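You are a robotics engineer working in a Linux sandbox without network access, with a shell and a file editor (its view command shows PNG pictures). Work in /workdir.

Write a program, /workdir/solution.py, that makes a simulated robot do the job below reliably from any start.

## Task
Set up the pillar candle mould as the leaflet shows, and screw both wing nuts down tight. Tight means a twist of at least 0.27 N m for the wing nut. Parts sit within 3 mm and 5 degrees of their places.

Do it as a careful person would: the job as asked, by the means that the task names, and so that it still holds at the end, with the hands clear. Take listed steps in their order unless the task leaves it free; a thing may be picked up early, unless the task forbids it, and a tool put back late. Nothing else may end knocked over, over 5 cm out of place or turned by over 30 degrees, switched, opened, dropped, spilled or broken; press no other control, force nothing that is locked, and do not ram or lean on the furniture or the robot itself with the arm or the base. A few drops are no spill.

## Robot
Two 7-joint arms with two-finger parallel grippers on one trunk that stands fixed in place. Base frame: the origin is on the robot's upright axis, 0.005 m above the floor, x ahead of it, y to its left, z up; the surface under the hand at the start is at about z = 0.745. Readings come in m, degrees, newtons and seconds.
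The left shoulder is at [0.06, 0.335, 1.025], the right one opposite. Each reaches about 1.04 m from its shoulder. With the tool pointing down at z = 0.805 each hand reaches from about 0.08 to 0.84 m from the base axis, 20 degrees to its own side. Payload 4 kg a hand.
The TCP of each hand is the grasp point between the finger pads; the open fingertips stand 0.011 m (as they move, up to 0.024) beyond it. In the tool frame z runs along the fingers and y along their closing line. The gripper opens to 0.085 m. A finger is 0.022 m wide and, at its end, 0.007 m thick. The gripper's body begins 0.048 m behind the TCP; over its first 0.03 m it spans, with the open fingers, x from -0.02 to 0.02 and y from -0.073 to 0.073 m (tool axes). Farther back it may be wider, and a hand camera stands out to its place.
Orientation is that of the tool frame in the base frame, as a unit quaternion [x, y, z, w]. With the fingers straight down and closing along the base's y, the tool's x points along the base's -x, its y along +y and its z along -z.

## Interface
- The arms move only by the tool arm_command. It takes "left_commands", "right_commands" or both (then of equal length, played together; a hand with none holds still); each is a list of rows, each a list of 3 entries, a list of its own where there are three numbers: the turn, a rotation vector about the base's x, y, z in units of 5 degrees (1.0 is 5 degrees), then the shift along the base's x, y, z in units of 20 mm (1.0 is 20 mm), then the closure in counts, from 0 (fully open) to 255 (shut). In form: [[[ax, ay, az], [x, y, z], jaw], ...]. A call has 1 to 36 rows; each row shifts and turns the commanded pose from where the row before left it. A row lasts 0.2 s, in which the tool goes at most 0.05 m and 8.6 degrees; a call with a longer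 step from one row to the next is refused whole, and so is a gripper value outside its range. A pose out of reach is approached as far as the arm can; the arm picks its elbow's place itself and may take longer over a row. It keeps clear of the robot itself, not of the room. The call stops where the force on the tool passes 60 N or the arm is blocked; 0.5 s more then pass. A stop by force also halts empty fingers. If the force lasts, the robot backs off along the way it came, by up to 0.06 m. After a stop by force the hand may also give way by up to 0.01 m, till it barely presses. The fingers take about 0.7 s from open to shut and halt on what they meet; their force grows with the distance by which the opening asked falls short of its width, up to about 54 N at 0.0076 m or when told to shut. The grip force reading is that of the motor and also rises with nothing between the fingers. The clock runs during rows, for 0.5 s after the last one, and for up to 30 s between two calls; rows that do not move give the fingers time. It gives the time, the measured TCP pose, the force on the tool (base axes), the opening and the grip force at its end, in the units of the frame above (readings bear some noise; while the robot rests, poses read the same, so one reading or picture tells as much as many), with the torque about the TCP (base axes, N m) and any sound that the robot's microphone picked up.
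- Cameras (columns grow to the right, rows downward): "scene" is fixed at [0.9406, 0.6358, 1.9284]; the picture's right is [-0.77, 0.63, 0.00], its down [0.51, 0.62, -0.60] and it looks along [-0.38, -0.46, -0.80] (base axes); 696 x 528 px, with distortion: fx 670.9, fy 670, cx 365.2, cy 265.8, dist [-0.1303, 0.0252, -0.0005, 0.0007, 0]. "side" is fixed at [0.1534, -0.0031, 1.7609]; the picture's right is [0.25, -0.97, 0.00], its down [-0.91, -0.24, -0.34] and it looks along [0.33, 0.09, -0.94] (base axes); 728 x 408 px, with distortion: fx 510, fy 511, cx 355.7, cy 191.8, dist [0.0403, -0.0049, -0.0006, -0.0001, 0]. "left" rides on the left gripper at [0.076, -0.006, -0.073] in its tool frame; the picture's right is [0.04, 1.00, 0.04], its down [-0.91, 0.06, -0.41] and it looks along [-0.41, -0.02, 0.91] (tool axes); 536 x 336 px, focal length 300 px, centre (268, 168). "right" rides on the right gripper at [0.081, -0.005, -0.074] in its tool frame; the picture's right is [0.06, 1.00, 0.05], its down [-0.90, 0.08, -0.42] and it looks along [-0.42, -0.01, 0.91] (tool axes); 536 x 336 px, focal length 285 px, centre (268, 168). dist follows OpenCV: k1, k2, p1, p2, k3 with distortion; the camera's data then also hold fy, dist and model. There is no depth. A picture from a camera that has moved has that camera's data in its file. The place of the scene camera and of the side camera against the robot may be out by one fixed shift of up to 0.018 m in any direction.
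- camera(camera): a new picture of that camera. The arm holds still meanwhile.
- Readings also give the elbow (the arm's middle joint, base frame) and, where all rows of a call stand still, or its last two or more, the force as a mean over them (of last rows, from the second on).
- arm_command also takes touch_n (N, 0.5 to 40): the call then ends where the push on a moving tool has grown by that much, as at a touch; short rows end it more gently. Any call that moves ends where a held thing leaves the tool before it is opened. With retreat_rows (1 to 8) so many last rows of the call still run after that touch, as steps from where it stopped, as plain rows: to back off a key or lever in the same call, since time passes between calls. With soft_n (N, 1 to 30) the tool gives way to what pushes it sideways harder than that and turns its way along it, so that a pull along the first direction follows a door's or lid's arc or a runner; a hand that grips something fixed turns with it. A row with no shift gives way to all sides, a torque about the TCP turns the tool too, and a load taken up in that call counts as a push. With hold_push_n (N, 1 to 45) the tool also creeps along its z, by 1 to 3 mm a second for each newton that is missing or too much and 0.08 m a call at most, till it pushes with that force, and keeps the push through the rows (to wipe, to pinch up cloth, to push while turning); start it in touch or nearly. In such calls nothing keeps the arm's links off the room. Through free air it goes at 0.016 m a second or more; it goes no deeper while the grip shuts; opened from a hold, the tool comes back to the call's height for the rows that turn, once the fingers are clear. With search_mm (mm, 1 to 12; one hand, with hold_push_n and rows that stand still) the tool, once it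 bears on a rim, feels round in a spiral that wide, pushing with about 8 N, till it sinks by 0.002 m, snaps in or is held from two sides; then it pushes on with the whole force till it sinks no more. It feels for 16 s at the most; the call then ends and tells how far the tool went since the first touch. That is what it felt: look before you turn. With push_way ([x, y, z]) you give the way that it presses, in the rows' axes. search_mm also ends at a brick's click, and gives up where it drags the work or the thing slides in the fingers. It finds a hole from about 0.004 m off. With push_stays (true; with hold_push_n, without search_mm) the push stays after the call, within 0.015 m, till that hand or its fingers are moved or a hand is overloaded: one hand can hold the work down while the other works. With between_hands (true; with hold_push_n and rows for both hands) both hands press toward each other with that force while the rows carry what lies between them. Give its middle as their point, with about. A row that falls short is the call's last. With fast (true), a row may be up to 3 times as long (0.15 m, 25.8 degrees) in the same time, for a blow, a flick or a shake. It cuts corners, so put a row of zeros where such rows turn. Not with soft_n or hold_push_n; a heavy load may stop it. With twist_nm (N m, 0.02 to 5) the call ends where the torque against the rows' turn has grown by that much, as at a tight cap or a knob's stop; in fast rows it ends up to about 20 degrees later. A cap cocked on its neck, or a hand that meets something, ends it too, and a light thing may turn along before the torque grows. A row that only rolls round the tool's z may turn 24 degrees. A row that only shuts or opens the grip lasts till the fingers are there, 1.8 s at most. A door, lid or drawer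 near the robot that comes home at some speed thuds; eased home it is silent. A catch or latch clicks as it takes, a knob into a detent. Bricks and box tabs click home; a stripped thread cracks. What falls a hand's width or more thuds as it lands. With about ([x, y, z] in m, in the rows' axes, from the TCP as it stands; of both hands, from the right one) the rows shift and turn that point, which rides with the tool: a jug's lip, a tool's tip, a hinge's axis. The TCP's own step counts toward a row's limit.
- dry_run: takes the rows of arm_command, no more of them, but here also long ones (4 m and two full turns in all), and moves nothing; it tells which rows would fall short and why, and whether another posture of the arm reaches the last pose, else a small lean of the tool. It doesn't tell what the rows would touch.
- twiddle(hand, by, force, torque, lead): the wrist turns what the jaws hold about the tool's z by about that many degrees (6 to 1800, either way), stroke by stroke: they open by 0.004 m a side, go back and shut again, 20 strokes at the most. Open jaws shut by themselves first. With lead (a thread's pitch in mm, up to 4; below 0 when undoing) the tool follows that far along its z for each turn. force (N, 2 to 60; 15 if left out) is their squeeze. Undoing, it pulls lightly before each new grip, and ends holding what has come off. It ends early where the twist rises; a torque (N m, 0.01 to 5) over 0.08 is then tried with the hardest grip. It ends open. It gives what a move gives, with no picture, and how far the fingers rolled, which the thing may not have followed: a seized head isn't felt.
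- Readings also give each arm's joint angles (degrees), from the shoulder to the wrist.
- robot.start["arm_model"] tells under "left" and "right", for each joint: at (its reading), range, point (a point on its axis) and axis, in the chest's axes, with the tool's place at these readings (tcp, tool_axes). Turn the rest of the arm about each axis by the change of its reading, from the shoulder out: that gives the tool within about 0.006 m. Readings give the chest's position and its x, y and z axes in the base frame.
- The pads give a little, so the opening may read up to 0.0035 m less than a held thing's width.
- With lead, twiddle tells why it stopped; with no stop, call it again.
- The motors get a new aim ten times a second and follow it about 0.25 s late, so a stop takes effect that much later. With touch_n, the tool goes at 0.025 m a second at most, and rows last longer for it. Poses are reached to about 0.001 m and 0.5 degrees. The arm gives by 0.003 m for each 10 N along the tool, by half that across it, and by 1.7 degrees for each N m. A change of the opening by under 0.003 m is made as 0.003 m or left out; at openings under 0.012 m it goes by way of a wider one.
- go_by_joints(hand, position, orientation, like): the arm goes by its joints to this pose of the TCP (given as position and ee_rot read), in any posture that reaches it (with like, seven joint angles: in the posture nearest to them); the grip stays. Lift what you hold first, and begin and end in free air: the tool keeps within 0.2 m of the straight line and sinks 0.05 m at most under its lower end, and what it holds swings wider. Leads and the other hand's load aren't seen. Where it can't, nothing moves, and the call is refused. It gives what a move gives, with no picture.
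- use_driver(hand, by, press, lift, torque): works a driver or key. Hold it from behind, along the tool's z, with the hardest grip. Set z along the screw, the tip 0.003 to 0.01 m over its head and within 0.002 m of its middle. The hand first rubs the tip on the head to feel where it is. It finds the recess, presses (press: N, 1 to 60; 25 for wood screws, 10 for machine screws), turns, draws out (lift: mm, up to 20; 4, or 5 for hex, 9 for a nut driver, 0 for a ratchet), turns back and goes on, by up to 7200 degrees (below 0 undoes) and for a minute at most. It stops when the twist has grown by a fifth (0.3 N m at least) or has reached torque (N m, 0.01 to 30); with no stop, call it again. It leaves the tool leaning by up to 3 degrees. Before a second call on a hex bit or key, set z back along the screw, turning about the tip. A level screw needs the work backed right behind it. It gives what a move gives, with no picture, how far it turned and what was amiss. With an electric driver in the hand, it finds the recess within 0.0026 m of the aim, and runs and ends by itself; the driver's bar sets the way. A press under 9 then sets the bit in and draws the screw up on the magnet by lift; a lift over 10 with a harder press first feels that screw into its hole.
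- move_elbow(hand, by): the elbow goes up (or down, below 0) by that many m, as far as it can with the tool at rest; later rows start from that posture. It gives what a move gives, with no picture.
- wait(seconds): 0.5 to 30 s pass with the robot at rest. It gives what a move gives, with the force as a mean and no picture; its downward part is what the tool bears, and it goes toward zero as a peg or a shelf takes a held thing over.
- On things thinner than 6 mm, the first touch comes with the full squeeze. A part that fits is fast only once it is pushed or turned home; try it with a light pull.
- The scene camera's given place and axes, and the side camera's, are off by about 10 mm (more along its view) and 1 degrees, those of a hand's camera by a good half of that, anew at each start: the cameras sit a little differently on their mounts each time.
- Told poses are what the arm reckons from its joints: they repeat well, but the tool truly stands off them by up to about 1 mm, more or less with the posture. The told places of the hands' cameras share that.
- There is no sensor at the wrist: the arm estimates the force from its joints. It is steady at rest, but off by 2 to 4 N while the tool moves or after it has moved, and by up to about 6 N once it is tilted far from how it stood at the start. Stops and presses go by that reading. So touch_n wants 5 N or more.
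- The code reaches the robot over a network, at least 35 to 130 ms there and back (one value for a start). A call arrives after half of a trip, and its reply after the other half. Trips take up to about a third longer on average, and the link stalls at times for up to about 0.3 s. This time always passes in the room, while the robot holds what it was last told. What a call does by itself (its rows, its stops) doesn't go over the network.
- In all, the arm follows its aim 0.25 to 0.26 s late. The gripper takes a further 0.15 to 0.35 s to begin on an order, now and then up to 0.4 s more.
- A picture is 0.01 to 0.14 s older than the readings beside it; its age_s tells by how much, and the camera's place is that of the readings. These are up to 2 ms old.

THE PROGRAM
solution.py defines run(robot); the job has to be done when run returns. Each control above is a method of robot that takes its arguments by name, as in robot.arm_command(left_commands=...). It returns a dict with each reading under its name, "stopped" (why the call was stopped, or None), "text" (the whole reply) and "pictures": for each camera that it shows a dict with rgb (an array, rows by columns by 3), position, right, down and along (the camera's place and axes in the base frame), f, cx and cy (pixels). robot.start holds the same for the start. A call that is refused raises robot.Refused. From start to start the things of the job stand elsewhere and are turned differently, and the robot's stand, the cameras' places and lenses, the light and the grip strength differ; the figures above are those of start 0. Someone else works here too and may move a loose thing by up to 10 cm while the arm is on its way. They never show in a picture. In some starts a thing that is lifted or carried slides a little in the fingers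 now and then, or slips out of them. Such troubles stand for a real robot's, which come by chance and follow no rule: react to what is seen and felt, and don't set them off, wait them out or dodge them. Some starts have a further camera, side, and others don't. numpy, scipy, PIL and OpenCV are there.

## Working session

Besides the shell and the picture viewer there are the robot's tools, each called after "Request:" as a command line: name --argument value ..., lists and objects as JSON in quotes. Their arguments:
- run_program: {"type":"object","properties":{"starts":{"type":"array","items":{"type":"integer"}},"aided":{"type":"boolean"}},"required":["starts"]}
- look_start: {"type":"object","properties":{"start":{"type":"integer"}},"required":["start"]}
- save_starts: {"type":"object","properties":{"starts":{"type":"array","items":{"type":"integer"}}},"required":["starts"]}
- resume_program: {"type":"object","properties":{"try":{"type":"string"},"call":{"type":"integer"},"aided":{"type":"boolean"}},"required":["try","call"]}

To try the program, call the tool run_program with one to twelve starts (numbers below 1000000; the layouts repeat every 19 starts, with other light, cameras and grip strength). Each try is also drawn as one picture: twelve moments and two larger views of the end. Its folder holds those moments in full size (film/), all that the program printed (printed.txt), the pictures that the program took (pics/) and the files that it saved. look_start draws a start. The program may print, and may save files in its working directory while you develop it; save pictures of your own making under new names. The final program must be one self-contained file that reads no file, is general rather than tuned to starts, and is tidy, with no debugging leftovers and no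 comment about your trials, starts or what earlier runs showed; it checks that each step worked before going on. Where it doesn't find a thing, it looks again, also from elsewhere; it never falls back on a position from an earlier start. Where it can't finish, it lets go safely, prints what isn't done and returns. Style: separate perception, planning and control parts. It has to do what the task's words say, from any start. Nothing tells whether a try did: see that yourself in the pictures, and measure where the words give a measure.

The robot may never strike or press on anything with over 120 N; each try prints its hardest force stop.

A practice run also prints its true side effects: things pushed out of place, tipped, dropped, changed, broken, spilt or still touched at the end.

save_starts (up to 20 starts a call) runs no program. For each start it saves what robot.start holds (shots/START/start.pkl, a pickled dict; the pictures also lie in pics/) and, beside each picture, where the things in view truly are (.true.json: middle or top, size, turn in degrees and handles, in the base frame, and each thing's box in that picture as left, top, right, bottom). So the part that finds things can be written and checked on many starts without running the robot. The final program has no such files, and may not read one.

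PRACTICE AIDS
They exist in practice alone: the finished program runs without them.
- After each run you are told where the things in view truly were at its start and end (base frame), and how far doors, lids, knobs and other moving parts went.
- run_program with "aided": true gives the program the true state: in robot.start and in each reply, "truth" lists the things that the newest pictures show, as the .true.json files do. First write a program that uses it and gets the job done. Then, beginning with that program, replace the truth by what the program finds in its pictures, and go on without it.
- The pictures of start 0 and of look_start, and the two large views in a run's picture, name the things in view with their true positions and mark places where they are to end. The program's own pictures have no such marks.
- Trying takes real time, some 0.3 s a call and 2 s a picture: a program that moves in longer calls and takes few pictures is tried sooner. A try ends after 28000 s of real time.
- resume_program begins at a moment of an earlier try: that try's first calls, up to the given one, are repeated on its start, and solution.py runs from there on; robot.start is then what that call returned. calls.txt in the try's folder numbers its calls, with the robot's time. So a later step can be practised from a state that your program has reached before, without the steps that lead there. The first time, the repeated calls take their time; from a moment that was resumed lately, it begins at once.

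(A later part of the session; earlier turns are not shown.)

```bash
cd /workdir; cat dev/src/h1_crew.py dev/src/h2_handling.py
```

```text
CLEAR = 0.19
PARKED = [0, -25, 0, 110, 0, 90, 0]
SURVEY = [[0, -10, 0, 100, 0, 64, 0], [0, -10, 0, 100, 0, 46, 0], [35, -5, 0, 95, 0, 47, 0]]


class Crew:
    """Both arms, of which one moves over the table while the other is parked."""

    def __init__(self, robot):
        self.arms = [Arm(robot, side) for side in ("left", "right")]
        self.active, self.scene = None, None

    def take_posture(self, arm, joints):
        arm.jump(arm.kinematics.forward(joints), joints)

    def survey(self, swing_by):
        """Pictures of the whole table from high up."""
        views = []
        for arm in self.arms:
            self.take_posture(arm, PARKED)
        for arm in self.arms:
            for joints in SURVEY:
                self.take_posture(arm, np.add(joints, [swing_by, 0, 0, 0, 0, 0, 3 * swing_by]))
                views.append(arm.look())
            self.take_posture(arm, PARKED)
        return views

    def rise(self, arm, above):
        """Lifts the tool to this height over the table, or as near to it as the arm reaches."""
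        for lift in np.arange(self.scene.table.height + above - arm.aim[2, 3], 0.005, -0.02):
            goal = within_reach(arm.kinematics, shift(Z * lift) @ arm.aim)
            if goal is not None:
                arm.line(goal, 0.03)
                arm.aim = arm.pose
                return

    def park(self, arm):
        self.rise(arm, 0.29)
        self.take_posture(arm, PARKED)

    def use(self, arm):
        """Parks the arm that is out, unless it is this one."""
        if self.active not in (None, arm):
            self.park(self.active)
        self.active = arm

    def obstacles(self, arm, headroom=0.0):
        parked = [Body("hand", shape, Belief(other.kinematics.forward(PARKED)))
                  for other in self.arms if other is not arm for shape in (PALM, fingers(WIDE_OPEN))]
        return self.scene.obstacles(headroom=headroom) + parked

    def hop(self, arm, goal, headroom=0.0):
        self.use(arm)
        goal = within_reach(arm.kinematics, goal)
        route = goal is not None and find_route(arm, goal, self.obstacles(arm, headroom))
        if not route:
            raise NoWay("there is no clear way")
        arm.follow(route, goal)

    def travel(self, arm, goal):
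        """Goes to the goal directly or, failing that, by way of the parking place."""
        try:
            self.hop(arm, goal)
        except NoWay:
            self.park(arm)
            self.hop(arm, goal)

    def look_at(self, target, distance, slant, earlier, arms=None, headroom=0.0, **aim):
        """A picture of the target that differs from the earlier ones, by the handiest of the arms."""
        def handiness(arm):
            return np.linalg.norm(arm.kinematics.shoulder - target) - 0.15 * (arm is self.active)

        for arm in sorted(arms or self.arms, key=handiness):
            goals = viewpoints(arm, target, distance, slant, self.obstacles(arm, headroom), earlier, **aim)
            for goal in itertools.islice(goals, 8):
                with contextlib.suppress(NoWay):
                    self.hop(arm, goal, headroom)
                    return arm.look()
        raise NoWay("no camera can get there")

    def look_over(self, target, count, distance=0.33, slant=20, arms=None):
        """Pictures of a place from several sides, taken from over all that may stand there."""
        views = []
        for _ in range(count):
            views.append(self.look_at(target, distance, slant, views, arms, TALLEST, asides=(0,)))
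        return views

    def get_bearings(self):
        """Finds the base and the furniture, and calibrates both cameras."""
        views = []
        for swing_by in (0, 10, -10):
            views += self.survey(swing_by)
            base = find_base(views, TABLE_HEIGHT)
            if base:
                break
        else:
            raise Trouble("the mould's base is not to be seen")
        self.scene = scene = Scene(views, base)
        left, right = self.arms
        right.kinematics.elbow_room = 0.2
        left.kinematics.elbow_room = np.clip(scene.table.left_end - 0.05 - left.kinematics.shoulder[1], 0.055, 0.2)
        scene.measure([view for arm in (right, left) for view in self.look_over(base.middle, 4, 0.23, 30, [arm])])
        return scene


class Handler:
    """Picks one part up with one arm, and puts it down or into its seat."""

    def __init__(self, crew, part, transfer):
        self.crew, self.scene, self.part, self.kind = crew, crew.scene, part, crew.scene.kit[part.kind]
        self.arm, self.grasp, self.target = transfer.arm, transfer.grasp, transfer.target

    def pick(self, views):
        arm, grasp, part = self.arm, self.grasp, self.part
        back = shift(-Z * grasp.standoff)
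        self.crew.use(arm)
        arm.set_opening(grasp.opening)
        self.crew.travel(arm, part.pose @ grasp.tool @ back)
        if not self.scene.confirm(part, arm.look(), views):
            raise Trouble(f"the {part.kind} is no longer where it was")
        tool, arm.aim = part.pose @ grasp.tool, arm.pose
        arm.feel(tool @ back)
        if self._reach(tool):
            arm.set_opening(grasp.width - self.kind.squeeze)
        if not (arm.opening < grasp.width and grasp.fits(arm.width)):
            self.let_go()
            raise Trouble(f"the fingers did not get the {part.kind}")
        sag = twist_of(inverse(arm.pose) @ tool) * [1, 0, 1, 0, 1, 0]
        arm.load = part.at(nudge(sag) @ inverse(grasp.tool), held=True)
        self.scene.loose.remove(part)

    def _reach(self, tool):
        """Brings the open fingers round the part. Where they come close to the ground, they feel for it first."""
        arm, grasp = self.arm, self.grasp
        grounds = [body for body in self.scene.obstacles() if body.kind in GROUNDS]
        spares = [spare for spare in np.arange(0.25, 2.6, 0.25) * MM
                  if touches(fingers(grasp.width), shift(-Z * spare) @ tool, grounds, 0)]
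        if not spares:
            arm.feel(tool)
            return apart(arm.pose, tool)[0] < 2.5 * MM
        lift = spares[0] - 0.9 * MM + (fingertip(grasp.opening) - fingertip(grasp.width)) * tool[2, 2]
        if not arm.feel(shift(Z * 2 * MM) @ tool):
            arm.feel(shift(-Z * (lift + 4 * MM)) @ tool)
        if arm.pose[2, 3] + lift > tool[2, 3] + 3 * MM:
            return False
        arm.line(shift(Z * (arm.pose[2, 3] + lift - tool[2, 3])) @ tool)
        return True

    def set_down(self, pose, rest):
        """Lowers the part to about this pose till it stands on something, and lets go for it to come to rest."""
        tool = pose @ inverse(self.arm.load.pose)
        self.crew.travel(self.arm, shift(Z * 0.015) @ tool)
        self.arm.feel(shift(-Z * 4 * MM) @ tool)
        self.let_go(rest)

    def put_back(self):
        """Returns the part to where it lay or, if there is no way, lowers it where it is."""
        try:
            self.set_down(self.part.pose, self.part.pose)
        except NoWay:
            self.arm.feel(shift(Z * (self.scene.table.height - self.arm.aim[2, 3])) @ self.arm.aim)
            self.let_go()

    def insert(self):
        """Lowers the part into its seat, guided by pictures that show both."""
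        arm, kind, scene = self.arm, self.kind, self.scene
        seat = inverse(scene.base.pose) @ self.target.pose
        entry = kind.seats[self.target.seat][:3, :3] @ kind.entry

        def tool(offset):
            return scene.base.pose @ shift(offset) @ seat @ inverse(arm.load.pose)

        def home():
            return arm.pose[2, 3] < tool(Z * (5 if kind.screwed else 2.8) * MM)[2, 3]

        if kind.screwed:
            seat = seat @ turn(Z, arm.kinematics.roll_of(tool(entry)) + STROKE_END)
        self.crew.travel(arm, tool(entry))
        missed = False
        for _ in range(5):
            self._look()
            distance, angle = apart(arm.pose, tool(entry))
            if distance > 5 * MM or angle > 5:
                self.crew.travel(arm, tool(entry))
                continue
            arm.aim = arm.pose
            arm.move(tool(entry * Z), 4 * MM)
            arm.feel(tool(-Z * 4 * MM))
            if missed and not home() and not kind.screwed:
                arm.grope()
                arm.feel(shift(Z * (tool(-Z * 4 * MM)[2, 3] - arm.aim[2, 3])) @ arm.aim)
            if home():
                return
            missed = True
            arm.line(shift(Z * (tool(entry)[2, 3] - arm.aim[2, 3])) @ arm.aim, 0.01)
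        raise Trouble(f"the {kind.name} does not go into its seat")

    def _look(self):
        arm, scene = self.arm, self.scene
        view = arm.look()
        arm.load = scene.follow_load(view, arm.load)
        if not (scene.follow_mould([view], [arm.load])
                or scene.follow_mould(self.crew.look_over(scene.base.middle, 2, arms=[arm]), [arm.load])):
            raise Trouble("the mould is not where it was")

    def start_thread(self):
        """Turns the nut, which the fingers have just set on its stud, into the thread and opens them."""
        arm, seat = self.arm, self.target.seat
        held, arm.load = arm.load.pose, None
        self.scene.mount(self.kind, seat, arm.pose @ held)
        arm.ease()
        arm.spin(STROKE_END - arm.roll, 15, hold_push_n=5)
        arm.aim = arm.pose
        self.scene.mount(self.kind, seat, arm.pose @ held)
        arm.set_opening(self.grasp.opening)

    def let_go(self, rest=None):
        """Opens and withdraws the fingers; what they held counts as loose until it has been looked at."""
        arm = self.arm
        if arm.load:
            self.scene.loose.insert(0, self.part.at(arm.pose @ arm.load.pose if rest is None else rest))
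            arm.load = None
        arm.ease()
        arm.set_opening(self.grasp.opening)
        arm.line(arm.aim @ shift(-Z * self.grasp.standoff), 0.012)
        self.crew.rise(arm, CLEAR)
        arm.set_opening(WIDE_OPEN)


STROKE_END, ROLL_LIMIT = 90, 160
TIGHT, TWIST_NOISE = 0.27, 0.11
FIRM_PUSH = 36


class Screwing:
    """Screws one wing nut down by half turns.

    The pads grip the wings' flat sides and the fingertips push on the hub, so that the loose base stays put.
    """

    def __init__(self, crew, arm, seat):
        self.crew, self.scene, self.kind, self.arm, self.seat = crew, crew.scene, crew.scene.kit["nut"], arm, seat
        mm = self.scene.scale * MM
        self.hold, self.opening = shift(Z * (13 * mm + fingertip(3 * mm))) @ DOWN, 39 * mm + 2 * GAP
        self.nut, self.lead = self.scene.base.pose @ self.scene.on_base["nut", seat], PITCH * mm / 360
        self.thread_left = min((THREAD_TOP - BAR_TOP) * mm, self.nut[2, 3] - self.scene.bar_top())
        self.idle_twists, self.seated = [TWIST_NOISE], False

    def finish(self):
        arm = self.arm
        if arm.opening == WIDE_OPEN:
            self.crew.use(arm)
            arm.set_opening(self.opening)
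            self.crew.travel(arm, shift(Z * 0.025) @ self._wound_back() @ self.hold)
        for _ in range(26):
            self._grip()
            start = arm.roll
            self.seated = self.seated or self._run_down()
            tight = self.seated and self._tighten()
            self.thread_left -= (arm.roll - start) * self.lead
            self._note_nut(shift(-Z * (arm.roll - start) * self.lead) @ self.nut @ turn(Z, start - arm.roll))
            arm.ease()
            arm.set_opening(self.opening)
            if tight:
                return
        raise Trouble("the wing nut does not get tight")

    def _note_nut(self, pose):
        self.nut = pose
        self.scene.mount(self.kind, self.seat, pose)

    def _wound_back(self):
        """Of the nut's two like poses the one that leaves the hand the longer stroke."""
        return min((self.nut @ same for same in self.kind.symmetries),
                   key=lambda nut: (self.arm.kinematics.roll_of(nut @ self.hold) + ROLL_LIMIT - 15) % 360)

    def _grip(self):
        """Turns the open fingers back, centres them on the nut by a picture and shuts them on its wings."""
        arm, scene, nut = self.arm, self.scene, self._wound_back()
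        arm.spin(arm.kinematics.roll_of(nut @ self.hold) - arm.roll, 22.5)
        view = arm.look()
        scene.follow_mould([view])
        self.nut = scene.follow_nut(view, self.seat, nut)
        for lift in (0, 2, 4):
            arm.aim = arm.pose
            arm.feel(shift(Z * lift * MM) @ self.nut @ self.hold)
            arm.set_opening(0)
            if MM < arm.width < 7 * MM:
                return
            arm.set_opening(self.opening)
        del scene.mounted["nut", self.seat]
        raise Lost("the wing nut is not on its stud", self.nut[:3, 3])

    def _run_down(self):
        """Turns the nut on by one stroke, slowly once it nears the bar; tells whether it met a twist."""
        arm = self.arm
        near = min(self.nut[2, 3] - self.scene.bar_top(), self.thread_left) < 2 * MM
        arm.press(FIRM_PUSH if near else 12)
        degrees = min(180, STROKE_END - arm.roll)
        if arm.spin(degrees, 8 if near else 20, degrees * self.lead, twist_nm=0.3):
            return True
        self.idle_twists.append(arm.torque[2])
        return False

    def _tighten(self):
        """Turns on in small steps; tells whether the twist came to be over the one asked for beyond doubt."""
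        arm, twists = self.arm, []
        arm.press(FIRM_PUSH)
        while self.seated and arm.roll < ROLL_LIMIT:
            arm.spin(4, 2)
            twists.append(arm.torque[2] - np.median(self.idle_twists))
            if any(np.mean(twists[-count:]) > TIGHT + 3 * TWIST_NOISE / np.sqrt(count)
                   for count in range(3, len(twists) + 1)):
                return True
            self.seated = len(twists) < 6 or np.mean(twists[-4:]) > 0.15
            if self.seated and len(twists) == 9:
                arm.press(12)
        return False
```

```bash
cd /workdir; cat dev/src/i_job.py dev/src/d4_scene.py
```

```text
# ======================================================================
# The job
# ======================================================================

class Hopeless(Exception):
    """Trying again will not help."""


class Job:
    """Looks at the next part, moves it one step toward its seat and looks again, till all is in place."""

    def __init__(self, crew):
        self.crew, self.scene = crew, crew.get_bearings()
        self.clue, self.shunned, self.tight, self.handler = self.scene.base.middle, [], set(), None

    def undone(self):
        steps = [f"placing a {kind.name}" for kind in self.scene.kit.values() for _ in self.scene.free_seats(kind)]
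        return steps + ["tightening a nut"] * (2 - len(self.tight))

    def work(self):
        setbacks, step = 0, self.take_stock
        while self.undone():
            try:
                step()
                step = self.advance
            except Trouble as trouble:
                print(f"Setback: {trouble}.")
                setbacks, step = setbacks + 1, self.free_hand
                if isinstance(trouble, Lost):
                    self.clue = trouble.place
            if setbacks > 20 or len(self.shunned) > 50:
                raise Hopeless("too many tries have failed")

    def take_stock(self):
        scene = self.scene
        by_the_boards = ndimage.distance_transform_edt(~scene.table.raised) * Plan.STEP < 0.12
        scene.take_stock(scene.survey, by_the_boards, 0.57)
        for board in scene.table.boards:
            if any(map(scene.missing, scene.kit.values())):
                self.look_around(board.middle)

    def advance(self):
        scene = self.scene
        for seat in {seat for name, seat in scene.mounted if name == "nut"} - self.tight:
            Screwing(self.crew, self.handler.arm, seat).finish()
            self.tight.add(seat)
            print("A wing nut is tight.")
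            self.free_hand()
            return
        if scene.missing(scene.next_kind()):
            self.hunt()
        kind = scene.next_kind()
        if not scene.loose_of(kind):
            raise Hopeless(f"no {kind.name} is to be found")
        part, views = self.inspect(scene.loose_of(kind)[0])
        if part:
            self.move_on(part, views)
        else:
            print(f"A {kind.name} is in its seat.")

    def look_around(self, place):
        scene = self.scene
        views = self.crew.look_over(np.r_[place[:2], scene.table.height + 0.02], 2)
        if np.linalg.norm(place[:2] - scene.base.middle[:2]) < 0.02 and scene.follow_mould(views):
            scene.review(views)
        scene.take_stock(views, Plan.around(place, 0.22), 0.52)
        return views

    def hunt(self):
        """Looks over more and more of the table till the parts that are due have turned up."""
        def way_to(place):
            return np.linalg.norm(place[:2] - self.clue[:2])

        scene, seen = self.scene, []
        likely = [scene.base.middle, *(board.middle for board in scene.table.boards)]
        grid = [place for place in lattice(0.6, 0.24) + [0.42, 0] if place[0] < 0.8 and Plan.at(scene.table.top, place)]
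        places = [self.clue, *sorted(likely, key=way_to), *sorted(grid, key=way_to)]
        for place in [likely[0]] * bool(way_to(likely[0]) < 0.15) + places:
            with contextlib.suppress(NoWay):
                seen.append((self.look_around(place), Plan.around(place, 0.22)))
            if not scene.missing(scene.next_kind()):
                return
        for views, region in seen:
            scene.take_stock(views, region, 0.4)

    def inspect(self, part):
        """Looks closely at a part. Gives it as it lies, or None if it is in its seat, and the views."""
        scene, views = self.scene, []
        marks = apply(part.pose, part.shape.skin[::len(part.shape.skin) // 25])
        for count in range(1, 5):
            views.append(self.crew.look_at(part.middle, 0.12 + part.shape.radius, 27, views, marks=marks))
            if count == 1:
                continue
            if np.linalg.norm(part.middle - scene.base.middle) < 0.1:
                if scene.follow_mould(views) and scene.check_seat(part, views):
                    return None, views
            sureness, found = scene.relocate(part, views)
            if sureness > 0.7 - 0.07 * count or sureness < 0.2:
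                break
        if sureness < 0.42:
            scene.doubt(part)
            raise Lost(f"the {part.kind} is not where it was thought to be", part.middle)
        scene.loose[scene.loose.index(part)] = found
        return found, views

    def move_on(self, part, views):
        """Brings the part into its seat, or to a place and attitude from which it can get there."""
        transfer = Planner(self.scene, part, self.crew.arms, self.shunned).plan()
        if not transfer:
            self.scene.doubt(part)
            raise Lost(f"there is no way to grip the {part.kind}", part.middle)
        self.handler = handler = Handler(self.crew, part, transfer)
        target = transfer.target
        self.shunned.append(part.pose @ transfer.grasp.tool)
        handler.pick(views)
        try:
            if target.seat is None:
                handler.set_down(target.pose, target.then.pose)
                return
            handler.insert()
        except NoWay:
            self.shunned.append(target.pose @ transfer.grasp.tool)
            raise
        if handler.kind.screwed:
            handler.start_thread()
        else:
            handler.let_go()

    def free_hand(self):
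        """Gets the hand empty, open and clear of the table."""
        arm = self.crew.active
        if arm.load:
            self.handler.put_back()
        elif arm.opening < WIDE_OPEN - MM:
            self.handler.let_go()
        else:
            self.crew.rise(arm, CLEAR)


def run(robot):
    crew, job = Crew(robot), None
    try:
        job = Job(crew)
        job.work()
    except (Trouble, Hopeless) as trouble:
        print(f"Giving up: {trouble}.")
    with contextlib.suppress(Trouble):
        if job:
            job.free_hand()
        crew.use(None)
    undone = job.undone() if job else ["the whole job"]
    print("Not done: " + ", ".join(undone) + "." if undone else "The mould is set up and both wing nuts are tight.")
TABLE_HEIGHT, TALLEST = 0.745, 0.145
GROUNDS = ("table", "board")
SURE = 0.6
FROM_AFAR = (14, 7, 4, 3, 2, 2)


def refit(views, body, others, reaches=FROM_AFAR):
    fit([(view, body) for view in views], [body.belief], others, reaches)
    return body


class Scene:
    """What is known of the table and the things on it. Mounted parts, by kind and seat, ride with the base."""

    def __init__(self, survey, base):
        self.survey, self.base = survey, base
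        self.scale, self.loose, self.sticks, self.doubted = 1.0, [], [], []
        self.mounted, self.on_base = {}, {}
        self.measure([])

    def measure(self, close_ups):
        """Calibrates the cameras on the base and then finds the furniture."""
        self.scale *= calibrate(self.survey + close_ups, self.base)
        if close_ups:
            self.scale *= calibrate(self.survey + close_ups, self.base, pads=True)
        self.kit, self.table = make_kit(self.scale), Table(self.survey, self.base.pose[2, 3])
        self.leaflet = find_leaflet(self.survey, self.base)[0]

    def mould(self):
        return [self.base, *self.mounted.values()]

    def things(self, but=None):
        things = [*self.mould(), self.leaflet, *self.sticks, *self.loose]
        return [body for body in things if body is not but]

    def obstacles(self, but=None, headroom=0.0):
        """All that a hand must keep clear of. The table's left end, with a shelf beyond it, counts as a wall."""
        return [barrier("table", (-1, 2), (-2, 2), (0, self.table.height + headroom)), *self.table.boards,
                barrier("wall", (-1, 2), (self.table.left_end + 0.03, 2), (0, 3)), *self.things(but)]

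    def free_seats(self, kind):
        return [seat for seat in range(len(kind.seats)) if (kind.name, seat) not in self.mounted]

    def next_kind(self):
        return next(kind for kind in self.kit.values() if self.free_seats(kind))

    def loose_of(self, kind):
        return [part for part in self.loose if part.kind == kind.name]

    def missing(self, kind):
        return len(self.free_seats(kind)) > len(self.loose_of(kind))

    def doubt(self, part):
        """Forgets a loose part; what shows in its place counts for less from now on."""
        self.loose.remove(part)
        self.doubted.append(part.middle)

    def _rated(self, kind, pose, views, others, reaches=(7, 5, 3, 2, 2)):
        body = refit(views, kind.body(pose, 15, 15), others, reaches)
        return merit(views, body, self.table, others), body

    def _candidates(self, kind, views, others, region):
        """Lists of rated bodies: lying in each of the usual ways, and then fallen into or onto a free seat."""
        for lie in kind.lies:
            yield search(kind, lie, views, self.table, others, region)
        for seat in (self.base.pose @ kind.seats[seat] for seat in self.free_seats(kind)):
            if Plan.at(region, seat[:3, 3]):
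                yield [self._rated(kind, seat @ shift(share * kind.entry) @ turn(Z, yaw), views, others)
                       for share in (0, 0.4, 0.8) for yaw in range(0, 180 if kind.screwed else 1, 20)]

    def _best(self, kind, views, others, region, enough, doubted=()):
        found = []
        for candidates in self._candidates(kind, views, others, region):
            found += [(value - sum(0.1 for place in doubted if np.linalg.norm(place - body.middle) < 0.03), body)
                      for value, body in candidates]
            found.sort(key=lambda result: -result[0])
            if found and found[0][0] > enough:
                break
        return found

    def take_stock(self, views, region, least):
        """Adds the missing parts that the views show over this region of the plan with at least this merit."""
        region = region & self.table.top & ~Plan.footprint([self.leaflet])
        for kind in map(self.kit.get, ("band", "bar", "half", "pin", "nut")):
            if kind.screwed and self.table.wood and not self.sticks:
                self.sticks = [find_sticks(self.survey, self.table.wood, self.things())[0]]
            while self.missing(kind):
                found = self._best(kind, views, self.things(), region, SURE, self.doubted)
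                if not found or found[0][0] < least:
                    break
                self.loose.append(kind.body(kind.levelled(found[0][1].pose)))

    def relocate(self, part, views):
        """The loose part as close views show it at or near its place, with its merit."""
        kind, others, radius = self.kit[part.kind], self.things(part), part.shape.radius
        for board in self.table.boards + self.sticks:
            board.belief.renew(board.pose, (2, 2, 0.1), (0.02, 0.02, 0.4))
            refit(views, board, self.things())
        found = [self._rated(kind, part.pose, views, others, FROM_AFAR)]
        if found[0][0] < SURE + 0.1:
            near = self._best(kind, views, others, Plan.around(part.middle, 0.7 * radius), SURE + 0.1)
            found += [result for result in near if np.linalg.norm(result[1].middle - part.middle) < radius]
            pose = max(found, key=lambda result: result[0])[1].pose
            for axis, way in itertools.product((X, Y, Z), (-4 * MM, 4 * MM)):
                lever = np.linalg.norm(np.cross(kind.shape.skin - kind.shape.middle, axis), axis=1).max()
                rocked = pose @ about(kind.shape.middle, turn(axis, np.degrees(way / lever)))
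                found.append(self._rated(kind, rocked, views, others))
        best, body = max(found, key=lambda result: result[0])
        return best, kind.body(kind.levelled(body.pose))

    def confirm(self, part, view, earlier):
        """Corrects the part's pose by a view from just over it; tells whether it is still in its place."""
        kind, others = self.kit[part.kind], self.things(part)
        body = refit([view], kind.body(part.pose, (3, 3, 0.5), 1), others)
        if (np.linalg.norm(body.middle - part.middle) > 4 * MM
                or agreement([view], body, others) < 0.5 * agreement(earlier, part, others)):
            return False
        fit([(each, body) for each in (view, *earlier)], [body.belief, *(each.stance for each in earlier)], others,
            reaches=(4, 3, 2, 2))
        twist = twist_of(inverse(part.pose) @ body.pose)
        part.belief.pose = part.pose @ nudge(twist * [1, 1, 1, 0, 0, 1]) if tilt_of(part.pose) < 0.1 else body.pose
        return True

    def follow_mould(self, views, held=()):
        """Follows the mould, which is loose on the table; tells whether the views show it."""
        belief, others = self.base.belief, [*self.things(), *held]
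        last = shift(Z * (self.table.height - belief.pose[2, 3])) @ belief.pose

        def starts():
            yield last
            turned = [last @ turn(Z, yaw) for yaw in range(-60, 61, 3)]
            yield from (pose for _, pose in scan(views, self.base, turned, 0.12, 3 * MM, held)[:3])

        for pose in starts():
            belief.renew(pose, (8, 8, 0.4), (0.03, 0.03, 5))
            fit(list(itertools.product(views, self.mould())), [belief], others, reaches=(8, 6, 4, 3, 2, 2))
            if agreement(views, self.base, others) > 0.35:
                return True
        belief.pose = last
        return False

    def follow_load(self, view, load):
        """The held part as the view shows it, for it may have slid or swung between the pads."""
        def rated(pose, place, angle):
            body = refit([view], load.at(pose, place, angle, held=True), self.things())
            return agreement([view], body, self.things()), body

        kept = rated(load.pose, (1, 0.3, 0.3), (0.5, 1, 1))
        moved = max((rated(shift(Z * slide * MM) @ turn(Y, swung) @ load.pose, (10, 0.3, 10), (0.5, 10, 1))
                     for slide in (0, -8, 8, 18) for swung in (0, -12, 12)), key=lambda result: result[0])
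        best, body = moved if moved[0] > kept[0] + 0.06 else kept
        return body if best > 0.25 else load

    def follow_nut(self, view, seat, expected):
        """The pose of the nut on a stud, which is expected at about this height and yaw."""
        kind, stud = self.kit["nut"], self.base.pose @ self.kit["nut"].seats[seat]
        height = np.clip(expected[2, 3], self.bar_top(), stud[2, 3] + 3 * MM)
        pose = pose_of((swing(expected[:3, 2], Z) @ expected)[:3, :3], [*stud[:2, 3], height])
        others = self.things(self.mounted["nut", seat])
        best = 0.3, pose
        for yaw in sorted(range(-90, 90, 15), key=abs):
            nut = kind.body(pose @ turn(Z, yaw), (0.4, 0.4, 1), (0.1, 0.1, 10))
            refit([view], nut, others, (7, 4, 3, 2, 2))
            best = max(best, (agreement([view], nut, others), nut.pose), key=lambda result: result[0])
            if best[0] > SURE:
                break
        return best[1]

    def bar_top(self):
        return self.base.pose[2, 3] + BAR_TOP * self.scale * MM

    def mount(self, kind, seat, pose):
        """Notes that a part stands upright in a seat, at this pose."""
        local = inverse(self.base.pose) @ pose
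        local = self.on_base[kind.name, seat] = about(apply(local, kind.shape.middle), swing(local[:3, 2], Z)) @ local
        self.mounted[kind.name, seat] = Body(kind.name, kind.shape.moved(local), self.base.belief)

    def check_seat(self, part, views):
        """Counts the part as mounted if the views show it properly in a free seat, and tells whether they do."""
        kind, others = self.kit[part.kind], self.things(part)
        body = max((refit(views, kind.body(part.pose, 4, 3), others, FROM_AFAR[skip:]) for skip in range(3)),
                   key=lambda fitted: agreement(views, fitted, others))
        for seat, same in itertools.product(self.free_seats(kind), kind.symmetries):
            pose = kind.levelled(body.pose) @ same
            if kind.sits(inverse(self.base.pose @ kind.seats[seat]) @ pose) and agreement(views, body, others) > 0.48:
                self.loose.remove(part)
                self.mount(kind, seat, pose)
                return True
        return False

    def review(self, views):
        """Strikes out the mounted parts that ought to show in the views but don't."""
        for key, part in list(self.mounted.items()):
            if unhidden(views, part, self.things()) > 0.4 and agreement(views, part, self.things()) < 0.35:
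                del self.mounted[key]
```

```bash
cd /workdir; cat dev/src/g_arm.py; cat dev/hook.py; cat dev/chaos.py
```

```text
# ======================================================================
# Control: one arm with its gripper and camera
# ======================================================================

WIDE_OPEN = 0.085
STIFFNESS = np.array([5000, 5000, 2800])


class NoWay(Trouble):
    """The arm can't get to a pose."""


class Lost(Trouble):
    """A part is gone from the place where it was last known to be."""

    def __init__(self, text, place):
        super().__init__(text)
        self.place = place


class Arm:
    """aim is the tool pose last commanded, pose the measured one, load the body in the fingers."""

    def __init__(self, robot, side):
        self.robot, self.side = robot, side
        self.kinematics = Kinematics(robot.start["arm_model"][side], np.array(robot.start["chest position"]))
        self._read(robot.start)
        self.aim, self.opening, self.load = self.pose, self.width, None
        self.mount = Belief(inverse(self.pose) @ camera_pose(robot.camera(camera=side)["pictures"][side]), 7, 0.7)

    def _read(self, reply):
        def reading(name):
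            return np.array(reply[f"{self.side}_{name}"], float)

        self.pose = pose_of(Rotation.from_quat(reading("ee_rot")).as_matrix(), reading("position"))
        self.force, self.torque, self.joints = reading("ft_force"), reading("ft_torque"), reading("joint angles")
        self.width = float(reading("width"))

    def _note(self, reply, guarded=False):
        """Takes in a move's reply and tells whether the move was stopped, as only a guarded one may be."""
        self._read(reply)
        why = reply["stopped"] or ""
        if why:
            self.aim = self.pose
        if "left the tool" in why or (self.load and self.width < self.opening + 1.2 * MM):
            self.load = None
            raise Lost("the part left the fingers", self.pose[:3, 3])
        if why and not guarded:
            raise Trouble(why)
        return bool(why)

    def _play(self, steps, **guard):
        jaw = float(np.clip((85.2 - self.opening / MM) / 0.336, 0, 255))
        rows = [[list(np.degrees(step[3:]) / 5), list(step[:3] / 0.02), jaw] for step in steps]
        return any(self._note(self.robot.arm_command(**{f"{self.side}_commands": rows[i:i + 36]}, **guard), bool(guard))
                   for i in range(0, len(rows), 36))

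    def line(self, goal, pace=0.02, swing_pace=5.0, **guard):
        """Goes straight to the goal, by so much a row. Tells whether the guard ended the move early."""
        start, way = self.aim, goal[:3, 3] - self.aim[:3, 3]
        distance, angle = apart(start, goal)
        count = max(1, int(np.ceil(max(distance / pace, angle / swing_pace) - 1e-6)))
        self.aim = goal
        if self._play([np.r_[way, twist_of(goal @ inverse(start))[3:]] / count] * count, **guard):
            if "touch_n" in guard:
                self.aim = between(start, goal, (self.pose[:3, 3] - start[:3, 3]) @ way / (distance ** 2 + 1e-12))
            return True
        return False

    def move(self, goal, pace=0.02):
        """Goes straight through free air and makes sure that it arrived."""
        self.line(goal, pace)
        distance, angle = apart(self.pose, goal)
        if distance > 6 * MM or angle > 4:
            self.aim = self.pose
            raise Trouble("the arm fell short of its aim")

    def jump(self, goal, joints):
        """Goes by the joints to a posture; a wide move that is refused is made in two halves."""
        try:
            reply = self.robot.go_by_joints(hand=self.side, position=list(goal[:3, 3]), like=list(joints),
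                                            orientation=list(Rotation.from_matrix(goal[:3, :3]).as_quat()))
        except self.robot.Refused as refusal:
            if abs(joints - self.joints).max() < 50:
                raise NoWay(f"the arm finds no way: {refusal}") from None
            halfway = (joints + self.joints) / 2
            self.jump(self.kinematics.forward(halfway), halfway)
            self.jump(goal, joints)
        else:
            self.aim = goal
            self._note(reply)

    def feel(self, goal):
        """Goes gently toward the goal and stops at a touch, which it tells."""
        return self.line(goal, 5 * MM, touch_n=7)

    def follow(self, route, goal):
        first, last, joints = route
        if first is not self.aim:
            self.move(first, 0.012 if self.load else 0.03)
        self.jump(last, joints)
        if last is not goal and self.feel(goal):
            self.move(shift(Z * 8 * MM) @ self.aim)

    def press(self, force):
        """Pushes straight down harder by about this force, by aiming lower, unless what it bears on gives way."""
        slack, height = self.force, self.pose[2, 3]
        for _ in range(5):
            excess = self.force - slack - Z * force
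            if np.linalg.norm(excess) > 6.5 and self.pose[2, 3] > height - 5 * MM:
                self.line(shift(excess / STIFFNESS) @ self.aim, 4 * MM)

    def ease(self):
        """Ends a push."""
        if self.pose[2, 3] > self.aim[2, 3] + 0.5 * MM:
            self.line(shift(Z * (self.pose[2, 3] - self.aim[2, 3])) @ self.aim, 6 * MM)

    def grope(self):
        """Feels round for the opening on whose rim the load stands."""
        self._play([np.zeros(6)] * 2, hold_push_n=8, search_mm=4, push_way=[0, 0, -1])
        self.aim = self.pose

    @property
    def roll(self):
        return self.kinematics.roll_of(self.pose)

    def spin(self, degrees, pace, sink=0.0, **guard):
        """Turns the tool clockwise about its z while it sinks by so much. Tells whether the guard ended that."""
        count, axis = int(np.ceil(abs(degrees) / pace)), self.aim[:3, 2]
        self.aim = self.aim @ shift(Z * sink) @ turn(Z, degrees)
        return self._play([np.r_[axis * sink, axis * np.radians(degrees)] / max(count, 1)] * count, **guard)

    def pause(self, rows=1):
        self._play([np.zeros(6)] * rows)

    def set_opening(self, opening):
        if abs(opening - self.opening) > MM:
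            self.opening = float(np.clip(opening, 0, WIDE_OPEN))
            self.pause()

    def look(self):
        self.pause()
        return View(self.robot.camera(camera=self.side)["pictures"][self.side], self.mount, self.width)




# ---------------- development hook ----------------
import pickle,time,sys,os,traceback
np.set_printoptions(precision=1,suppress=True,linewidth=250)
NAME={'base':'mould base','half':'mould half','pin':'wick pin','band':'clamp band','bar':'top bar','nut':'wing nut'}
REC=[]; NOW={'clock':0,'truth':[],'n':0}; OVER=[]
def say(*a): log(f"#{NOW['n']} {NOW['clock']:.0f}s",' '.join(' '.join(str(x) for x in a).split()).replace('[ ','[').replace(' ]',']'))
import builtins
def log(*t):
    with open(OUT+'/log.txt','a') as f: f.write(' '.join(t)+'\n')
def print(*a):
    t=' '.join(map(str,a)); log(t)
    if 'in its seat' not in t: builtins.print(f"#{NOW['n']}",t[:200])
class Tape:
    def __init__(s,robot,past=(),start=None):
        s.robot,s.past=robot,list(past); s.start=start or robot.start; s.Refused=robot.Refused
    def __getattr__(s,name):
        def call(**k):
            if len(REC)>1300: raise RuntimeError('too many calls')
            if s.past:
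                n,_,r=s.past.pop(0); assert n==name,f'tape diverges at {len(REC)}: {n} {name}'
            else:
                try: r=getattr(s.robot,name)(**k)
                except s.Refused as e: r=str(e)
            if not isinstance(r,str) and name!='camera': r={a:b for a,b in r.items() if a!='pictures'}
            REC.append((name,k,r)); NOW['n']=len(REC)
            if isinstance(r,str): say('REFUSED',name,r[:150]); raise s.Refused(r)
            NOW['clock']=r.get('clock',NOW['clock'])
            if name=='camera': NOW['truth']=r.get('truth',[])
            odd=[f'{a}:{b}'[:170] for a,b in r.items() if 'reach' in a or a=='heard' or (a=='stopped' and b and 'asked' not in b)]
            if odd: say('!!',*odd)
            if 'search_mm' in k: say('GROPE',[l for l in r['text'].split('\n') if not l.startswith(('left','right','chest','clock','truth'))])
            return {a:b for a,b in r.items() if a!='truth'}
        return call
def err(body,pose=None):
    pose=body.pose if pose is None else pose; m=apply(pose,body.shape.middle); T=[t for t in NOW['truth'] if t['name']==NAME[body.kind]]
    if not T: return f'at {m/MM} t{tilt_of(pose):.0f}'
    t=min(T,key=lambda t:np.linalg.norm(t['centre']-m)); return f"err {(m-t['centre'])/MM} t{tilt_of(pose):.0f}/{t['tilt']}"
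def overlay(views,bodies,others,tag):
    for v in views:
        px=[v.outline(b,others)[1] for b in bodies]; P=px[0] if len(px[0]) else np.array([[0,0],[535,335.]])
        c=(P.min(0)+P.max(0))/2; k=240/(np.ptp(P,axis=0).max()+40); M=np.c_[np.eye(2)*k,120-c*k]
        im=cv2.warpAffine(np.ascontiguousarray(v.rgb[...,::-1]),M,(240,240),flags=cv2.INTER_CUBIC)
        for q,col in zip(px,[(0,255,0)]+[(0,200,255)]*9):
            for p in (q-c)*k+120: cv2.circle(im,(int(p[0]*16),int(p[1]*16)),7,col,-1,cv2.LINE_AA,4)
        cv2.putText(im,f"{NOW['n']} {tag}",(2,12),0,.42,(255,0,255),1); OVER.append(1); cv2.imwrite(f"{OUT}/{NOW['n']:04d}_{len(OVER):03d}_{tag.split()[0]}.jpg",im)
def spy(cls,name):
    def deco(f):
        old=getattr(cls,name); setattr(cls,name,lambda *a,**k:f(old,*a,**k))
    return deco
@spy(Scene,'take_stock')
def _(old,s,*a):
    n=len(s.loose); old(s,*a); say('stock',[f'{p.kind} {p.middle[:2]/MM} t{tilt_of(p.pose):.0f}' for p in s.loose[n:]])
@spy(Scene,'relocate')
def _(old,s,part,views):
    m,b=old(s,part,views); say('relocate',b.kind,f'{m:.2f}',len(views),'moved',(b.middle-part.middle)/MM,err(b)); overlay(views,[b],s.things(part),f'reloc {m:.2f}'); return m,b
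@spy(Scene,'confirm')
def _(old,s,part,view,earlier):
    m=part.middle; r=old(s,part,view,earlier); say('confirm',r,f'{agreement([view],part,s.things()):.2f}',(part.middle-m)/MM,err(part)); overlay([view],[part],s.things(),'confirm'); return r
@spy(Scene,'follow_mould')
def _(old,s,views,held=()):
    p=s.base.pose; r=old(s,views,held); t=twist_of(inverse(p)@s.base.pose)
    NOW['mould']=f"mould {r} {agreement(views,s.base,[*s.things(),*held]):.2f} {t[:3]/MM} {np.degrees(t[5]):.1f} {err(s.base).split(' t')[0]}"
    if held or not r: say(NOW['mould']); overlay(views,[*s.mould(),*held],[*s.things(),*held],'mould')
    return r
@spy(Scene,'follow_load')
def _(old,s,view,load):
    b=old(s,view,load); say('load',b.kind,f'{agreement([view],b,s.things()):.2f}',(b.middle-load.middle)/MM,np.degrees(twist_of(b.pose@inverse(load.pose))[3:]),err(b,view.pose_of(b))); overlay([view],[b],s.things(),'load'); return b
@spy(Scene,'follow_nut')
def _(old,s,view,seat,exp):
    p=old(s,view,seat,exp); b=s.kit['nut'].body(p); o=s.things(s.mounted['nut',seat])
    NOW['nut']=f"nut {agreement([view],b,o):.2f} {(p-exp)[:3,3]/MM} gap {(p[2,3]-s.bar_top())/MM:.1f} {err(b).split(' t')[0]}"; overlay([view],[b,s.base],o,'nut'); return p
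@spy(Screwing,'_grip')
def _(old,s): n=len(REC); old(s); NOW['g']=len(REC),s.arm.pose,len(REC)-n,s.arm.width
@spy(Screwing,'_note_nut')
def _(old,s,pose):
    if 'g' in NOW:
        n,at,c,w=NOW.pop('g'); h=s.arm.side; say(f'stroke {s.arm.kinematics.roll_of(at):.0f}>{s.arm.roll:.0f}','RETRY'*(c>5),f'w{w/MM:.1f}>{s.arm.width/MM:.1f} sunk {(at-s.arm.pose)[2,3]/MM:.1f}',NOW['nut'],NOW['mould'].split(' err')[0].split(' at')[0],'|',' '.join(f"{r[h+'_ft_force'][2]:.0f}/{r[h+'_ft_torque'][2]:.2f}"+'S'*bool(r['stopped']) for _,_,r in REC[n:] if not isinstance(r,str)).replace('0.','.'))
    old(s,pose)
@spy(Scene,'check_seat')
def _(old,s,part,views):
    k=s.kit[part.kind]; b=max((refit(views,k.body(part.pose,4,3),s.things(part),FROM_AFAR[i:]) for i in range(3)),key=lambda b:agreement(views,b,s.things(part))); off=min((apply(inverse(s.base.pose@q),b.middle)-k.shape.middle for q in k.seats),key=np.linalg.norm)
    a=agreement(views,b,s.things(part)); overlay(views,[b,s.base],s.things(part),f'seat {a:.2f}'); rest=[f'{m.kind} {agreement(views,m,s.things()):.2f}' for m in s.mounted.values()]
    r=old(s,part,views); say('seat',r,part.kind,f'{a:.2f}',off/MM,err(b),NOW['mould'],*rest); return r
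@spy(Planner,'plan')
def _(old,s):
    t0=time.process_time(); T=old(s)
    if T: say('plan',T.arm.side,'rough'*T.grasp.rough,f"w{T.grasp.width/MM:.1f} lean {180-tilt_of(s.part.pose@T.grasp.tool):.0f}>{180-tilt_of(T.target.pose@T.grasp.tool):.0f} seat {T.target.seat} to",T.target.pose[:3,3]/MM,f"t{tilt_of(T.target.pose):.0f} {time.process_time()-t0:.0f}s")
    return T
@spy(Handler,'pick')
def _(old,s,views):
    try: old(s,views)
    finally: say('pick',f'w{s.arm.width/MM:.1f}',twist_of(inverse(s.part.pose@s.grasp.tool)@s.arm.pose)[:3]/MM)
@spy(Arm,'feel')
def _(old,s,goal):
    r=old(s,goal)
    if s.load and (r or sys._getframe(2).f_code.co_name!='follow'): say('feel',r,((s.pose-goal)@s.load.pose)[:3,3]/MM,'f',s.force)
    elif r and sys._getframe(2).f_code.co_name!='_reach': say('touch',sys._getframe(2).f_code.co_name,(s.pose-goal)[:3,3]/MM)
    return r
OUT='ov'; plain_run=run
def run(robot):
    os.makedirs(OUT,exist_ok=True); past,start=(),None
    if RESUME: d=pickle.load(open(f'/workdir/runs/{RESUME[0]}/tape.pkl','rb')); past,start=d['rec'][:RESUME[1]],d['start']
    tape=Tape(robot,past,start)
    try: plain_run(tape)
    except Exception as e: log(traceback.format_exc()); print('CRASH',repr(e))
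    finally:
        say('cpu',time.process_time())
        if OUT=='ov': pickle.dump(dict(start=tape.start,rec=REC),open('tape.pkl','wb'))
DROPPED={}; RNG=[]
@spy(Arm,'follow')
def _(old,s,route,goal):
    if not RNG: RNG.append(np.random.default_rng(int(s.robot.start['pictures']['left']['rgb'].sum())))
    k=s.load and s.load.kind
    if k and DROPPED.get(k,0)<(2 if k in('half','nut') else 1) and RNG[0].random()<(.6 if k=='nut' else 1):
        DROPPED[k]=DROPPED.get(k,0)+1; first,last,joints=route
        if first is not s.aim: s.move(first,0.012)
        f=RNG[0].uniform(0.1,1.0); q=s.joints+(joints-s.joints)*f; s.jump(s.kinematics.forward(q),q)
        say('CHAOS',k,f'{f:.2f}',(s.pose@s.load.pose)[:3,3]/MM,'to goal',(goal-s.pose)[:3,3]/MM)
        s.load=None; s.set_opening(s.width+0.008); s.pause(3)
        raise Lost('test drop '+k,s.pose[:3,3])
    old(s,route,goal)
Screwing.finish=lambda s:None
_print=print
def print(*a):
    t=' '.join(map(str,a))
    log(t) if 'test drop' in t or 'is tight' in t else _print(*a)
```

```bash
cd /workdir; grep -n "" runs/027_start73/ov/log.txt | awk -F'#' '{print}' | sed -n 1,400p | grep -n "#2[6-9][0-9]\|#3[0-9][0-9]" | cut -c1-220 | head -90
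```

```text
55:55:#261 442s pick w49.7 [-0. 0.5 -0.7]
56:56:#266 454s load half 0.80 [-0.4 0. 0.1] [-0.1 -0.2 0.1] err [-0.3 -0.7 0.1] t0/0
57:57:#266 454s mould True 0.82 [0.1 0.2 -0.3] -0.0 err [-0.1 -0.5 -1.1]
58:58:#268 457s feel True [0. -0.1 5.1] f [1. -1.3 -0.4]
59:59:#278 468s seat True half 0.82 [-0. -0.1 0.3] err [0. -1.1 0.6] t0/0 mould True 0.84 [-0.4 -0.1 0.4] -0.0 err [0.3 -0.5 -0.7] pin 0.73
61:61:#286 483s relocate half 0.77 2 moved [-0.2 -0.6 -0.1] err [-0.1 -1.1 -0.5] t90/90
62:62:#286 483s plan right w49.5 lean 7>8 seat None to [792.8 -64.7 742.5] t90 2s
63:63:#293 500s confirm True 0.81 [0.2 1.1 0.3] err [0.1 0. -0.1] t90/90
64:64:#296 504s pick w49.7 [-0.8 0. -0.3]
65:65:#300 512s feel False [0.1 0.6 4.4] f [0.7 0. 5.4]
66:66:#311 525s relocate half 0.74 2 moved [-0.1 1.1 0.2] err [-0.1 0.1 -0.5] t89/90
67:67:#311 525s plan left w49.5 lean 44>45 seat None to [706.9 158. 754.] t0 2s
68:68:#318 545s confirm True 0.79 [-0.3 -1.1 0.4] err [-0.4 -1. -0.1] t89/90
69:69:#323 552s pick w49.7 [-0.6 0.6 0.4]
70:70:#327 567s feel True [0.7 -0.1 5.1] f [-3. -0.5 1.4]
71:71:#339 581s relocate half 0.72 2 moved [0. 0.2 0.5] err [0. -0.8 -0.1] t0/0
72:72:#339 581s plan left w49.5 lean 0>0 seat 0 to [590.9 -95.4 754.8] t0 0s
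73:73:#345 591s confirm True 0.90 [0.1 -0.1 0.3] err [0.1 -0.9 0.2] t0/0
74:74:#348 597s pick w49.7 [-0.3 -0.5 -0.2]
75:75:#351 606s feel True [0.5 -0.3 84.9] f [0.4 -0.4 -0.8]
76:76:#354 608s load half 0.84 [-0.2 -0. 0.] [0.1 -0.2 0.] err [0.5 -0.3 0.3] t0/0
77:77:#354 608s mould True 0.70 [-0.1 0.2 -0.3] -0.7 err [0.3 -0.7 -1.]
78:78:#357 612s feel True [0.3 -0.3 85.2] f [0.2 0. -1.1]
79:79:#360 613s load half 0.85 [-0. 0. -0.] [-0. -0. -0.] err [-0.2 -0.3 0.6] t0/0
80:80:#360 613s mould True 0.70 [-0. -0. -0.] -0.1 err [0.3 -0.7 -1.]
81:81:#363 617s feel True [0.5 -0.4 85.3] f [-0.1 -0.6 -1.]
82:82:#366 619s load half 0.86 [-0. 0. -0.] [-0. 0. 0.] err [0.3 -1.1 0.] t0/0
83:83:#366 619s mould True 0.71 [-0.2 0.3 -0.] 0.1 err [0.4 -1.1 -1.]
84:84:#369 622s feel True [0.6 -0.6 85.] f [0.1 0.4 -2.]
85:85:#372 624s load half 0.85 [-0. -0. -0.] [0. -0. 0.] err [-0.5 -0.5 -0.4] t0/0
86:86:#372 624s mould True 0.71 [0.2 -0.2 -0.] 0.0 err [0.3 -0.8 -1.]
87:87:#375 628s feel True [0.9 -0.5 85.3] f [0. -0.8 -1.2]
88:88:#378 629s load half 0.86 [-0. 0. -0.] [-0. -0. -0.] err [-0.4 -0.4 -0.1] t0/0
89:89:#378 629s mould True 0.71 [0.1 0. 0.] 0.0 err [0.1 -0.8 -1.]
90:90:#381 633s feel True [0.3 -0.7 85.3] f [-1.3 0.5 -1.1]
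92:92:#386 646s feel True [0.6 -0.3 4.4] f [0.6 -0.1 -1.2]
93:93:#398 659s relocate half 0.76 2 moved [0.8 -0.7 -0.1] err [-0. -0.5 0.1] t0/0
94:94:#398 659s plan left w49.5 lean 0>0 seat 0 to [590.8 -95.7 754.5] t0 0s
```

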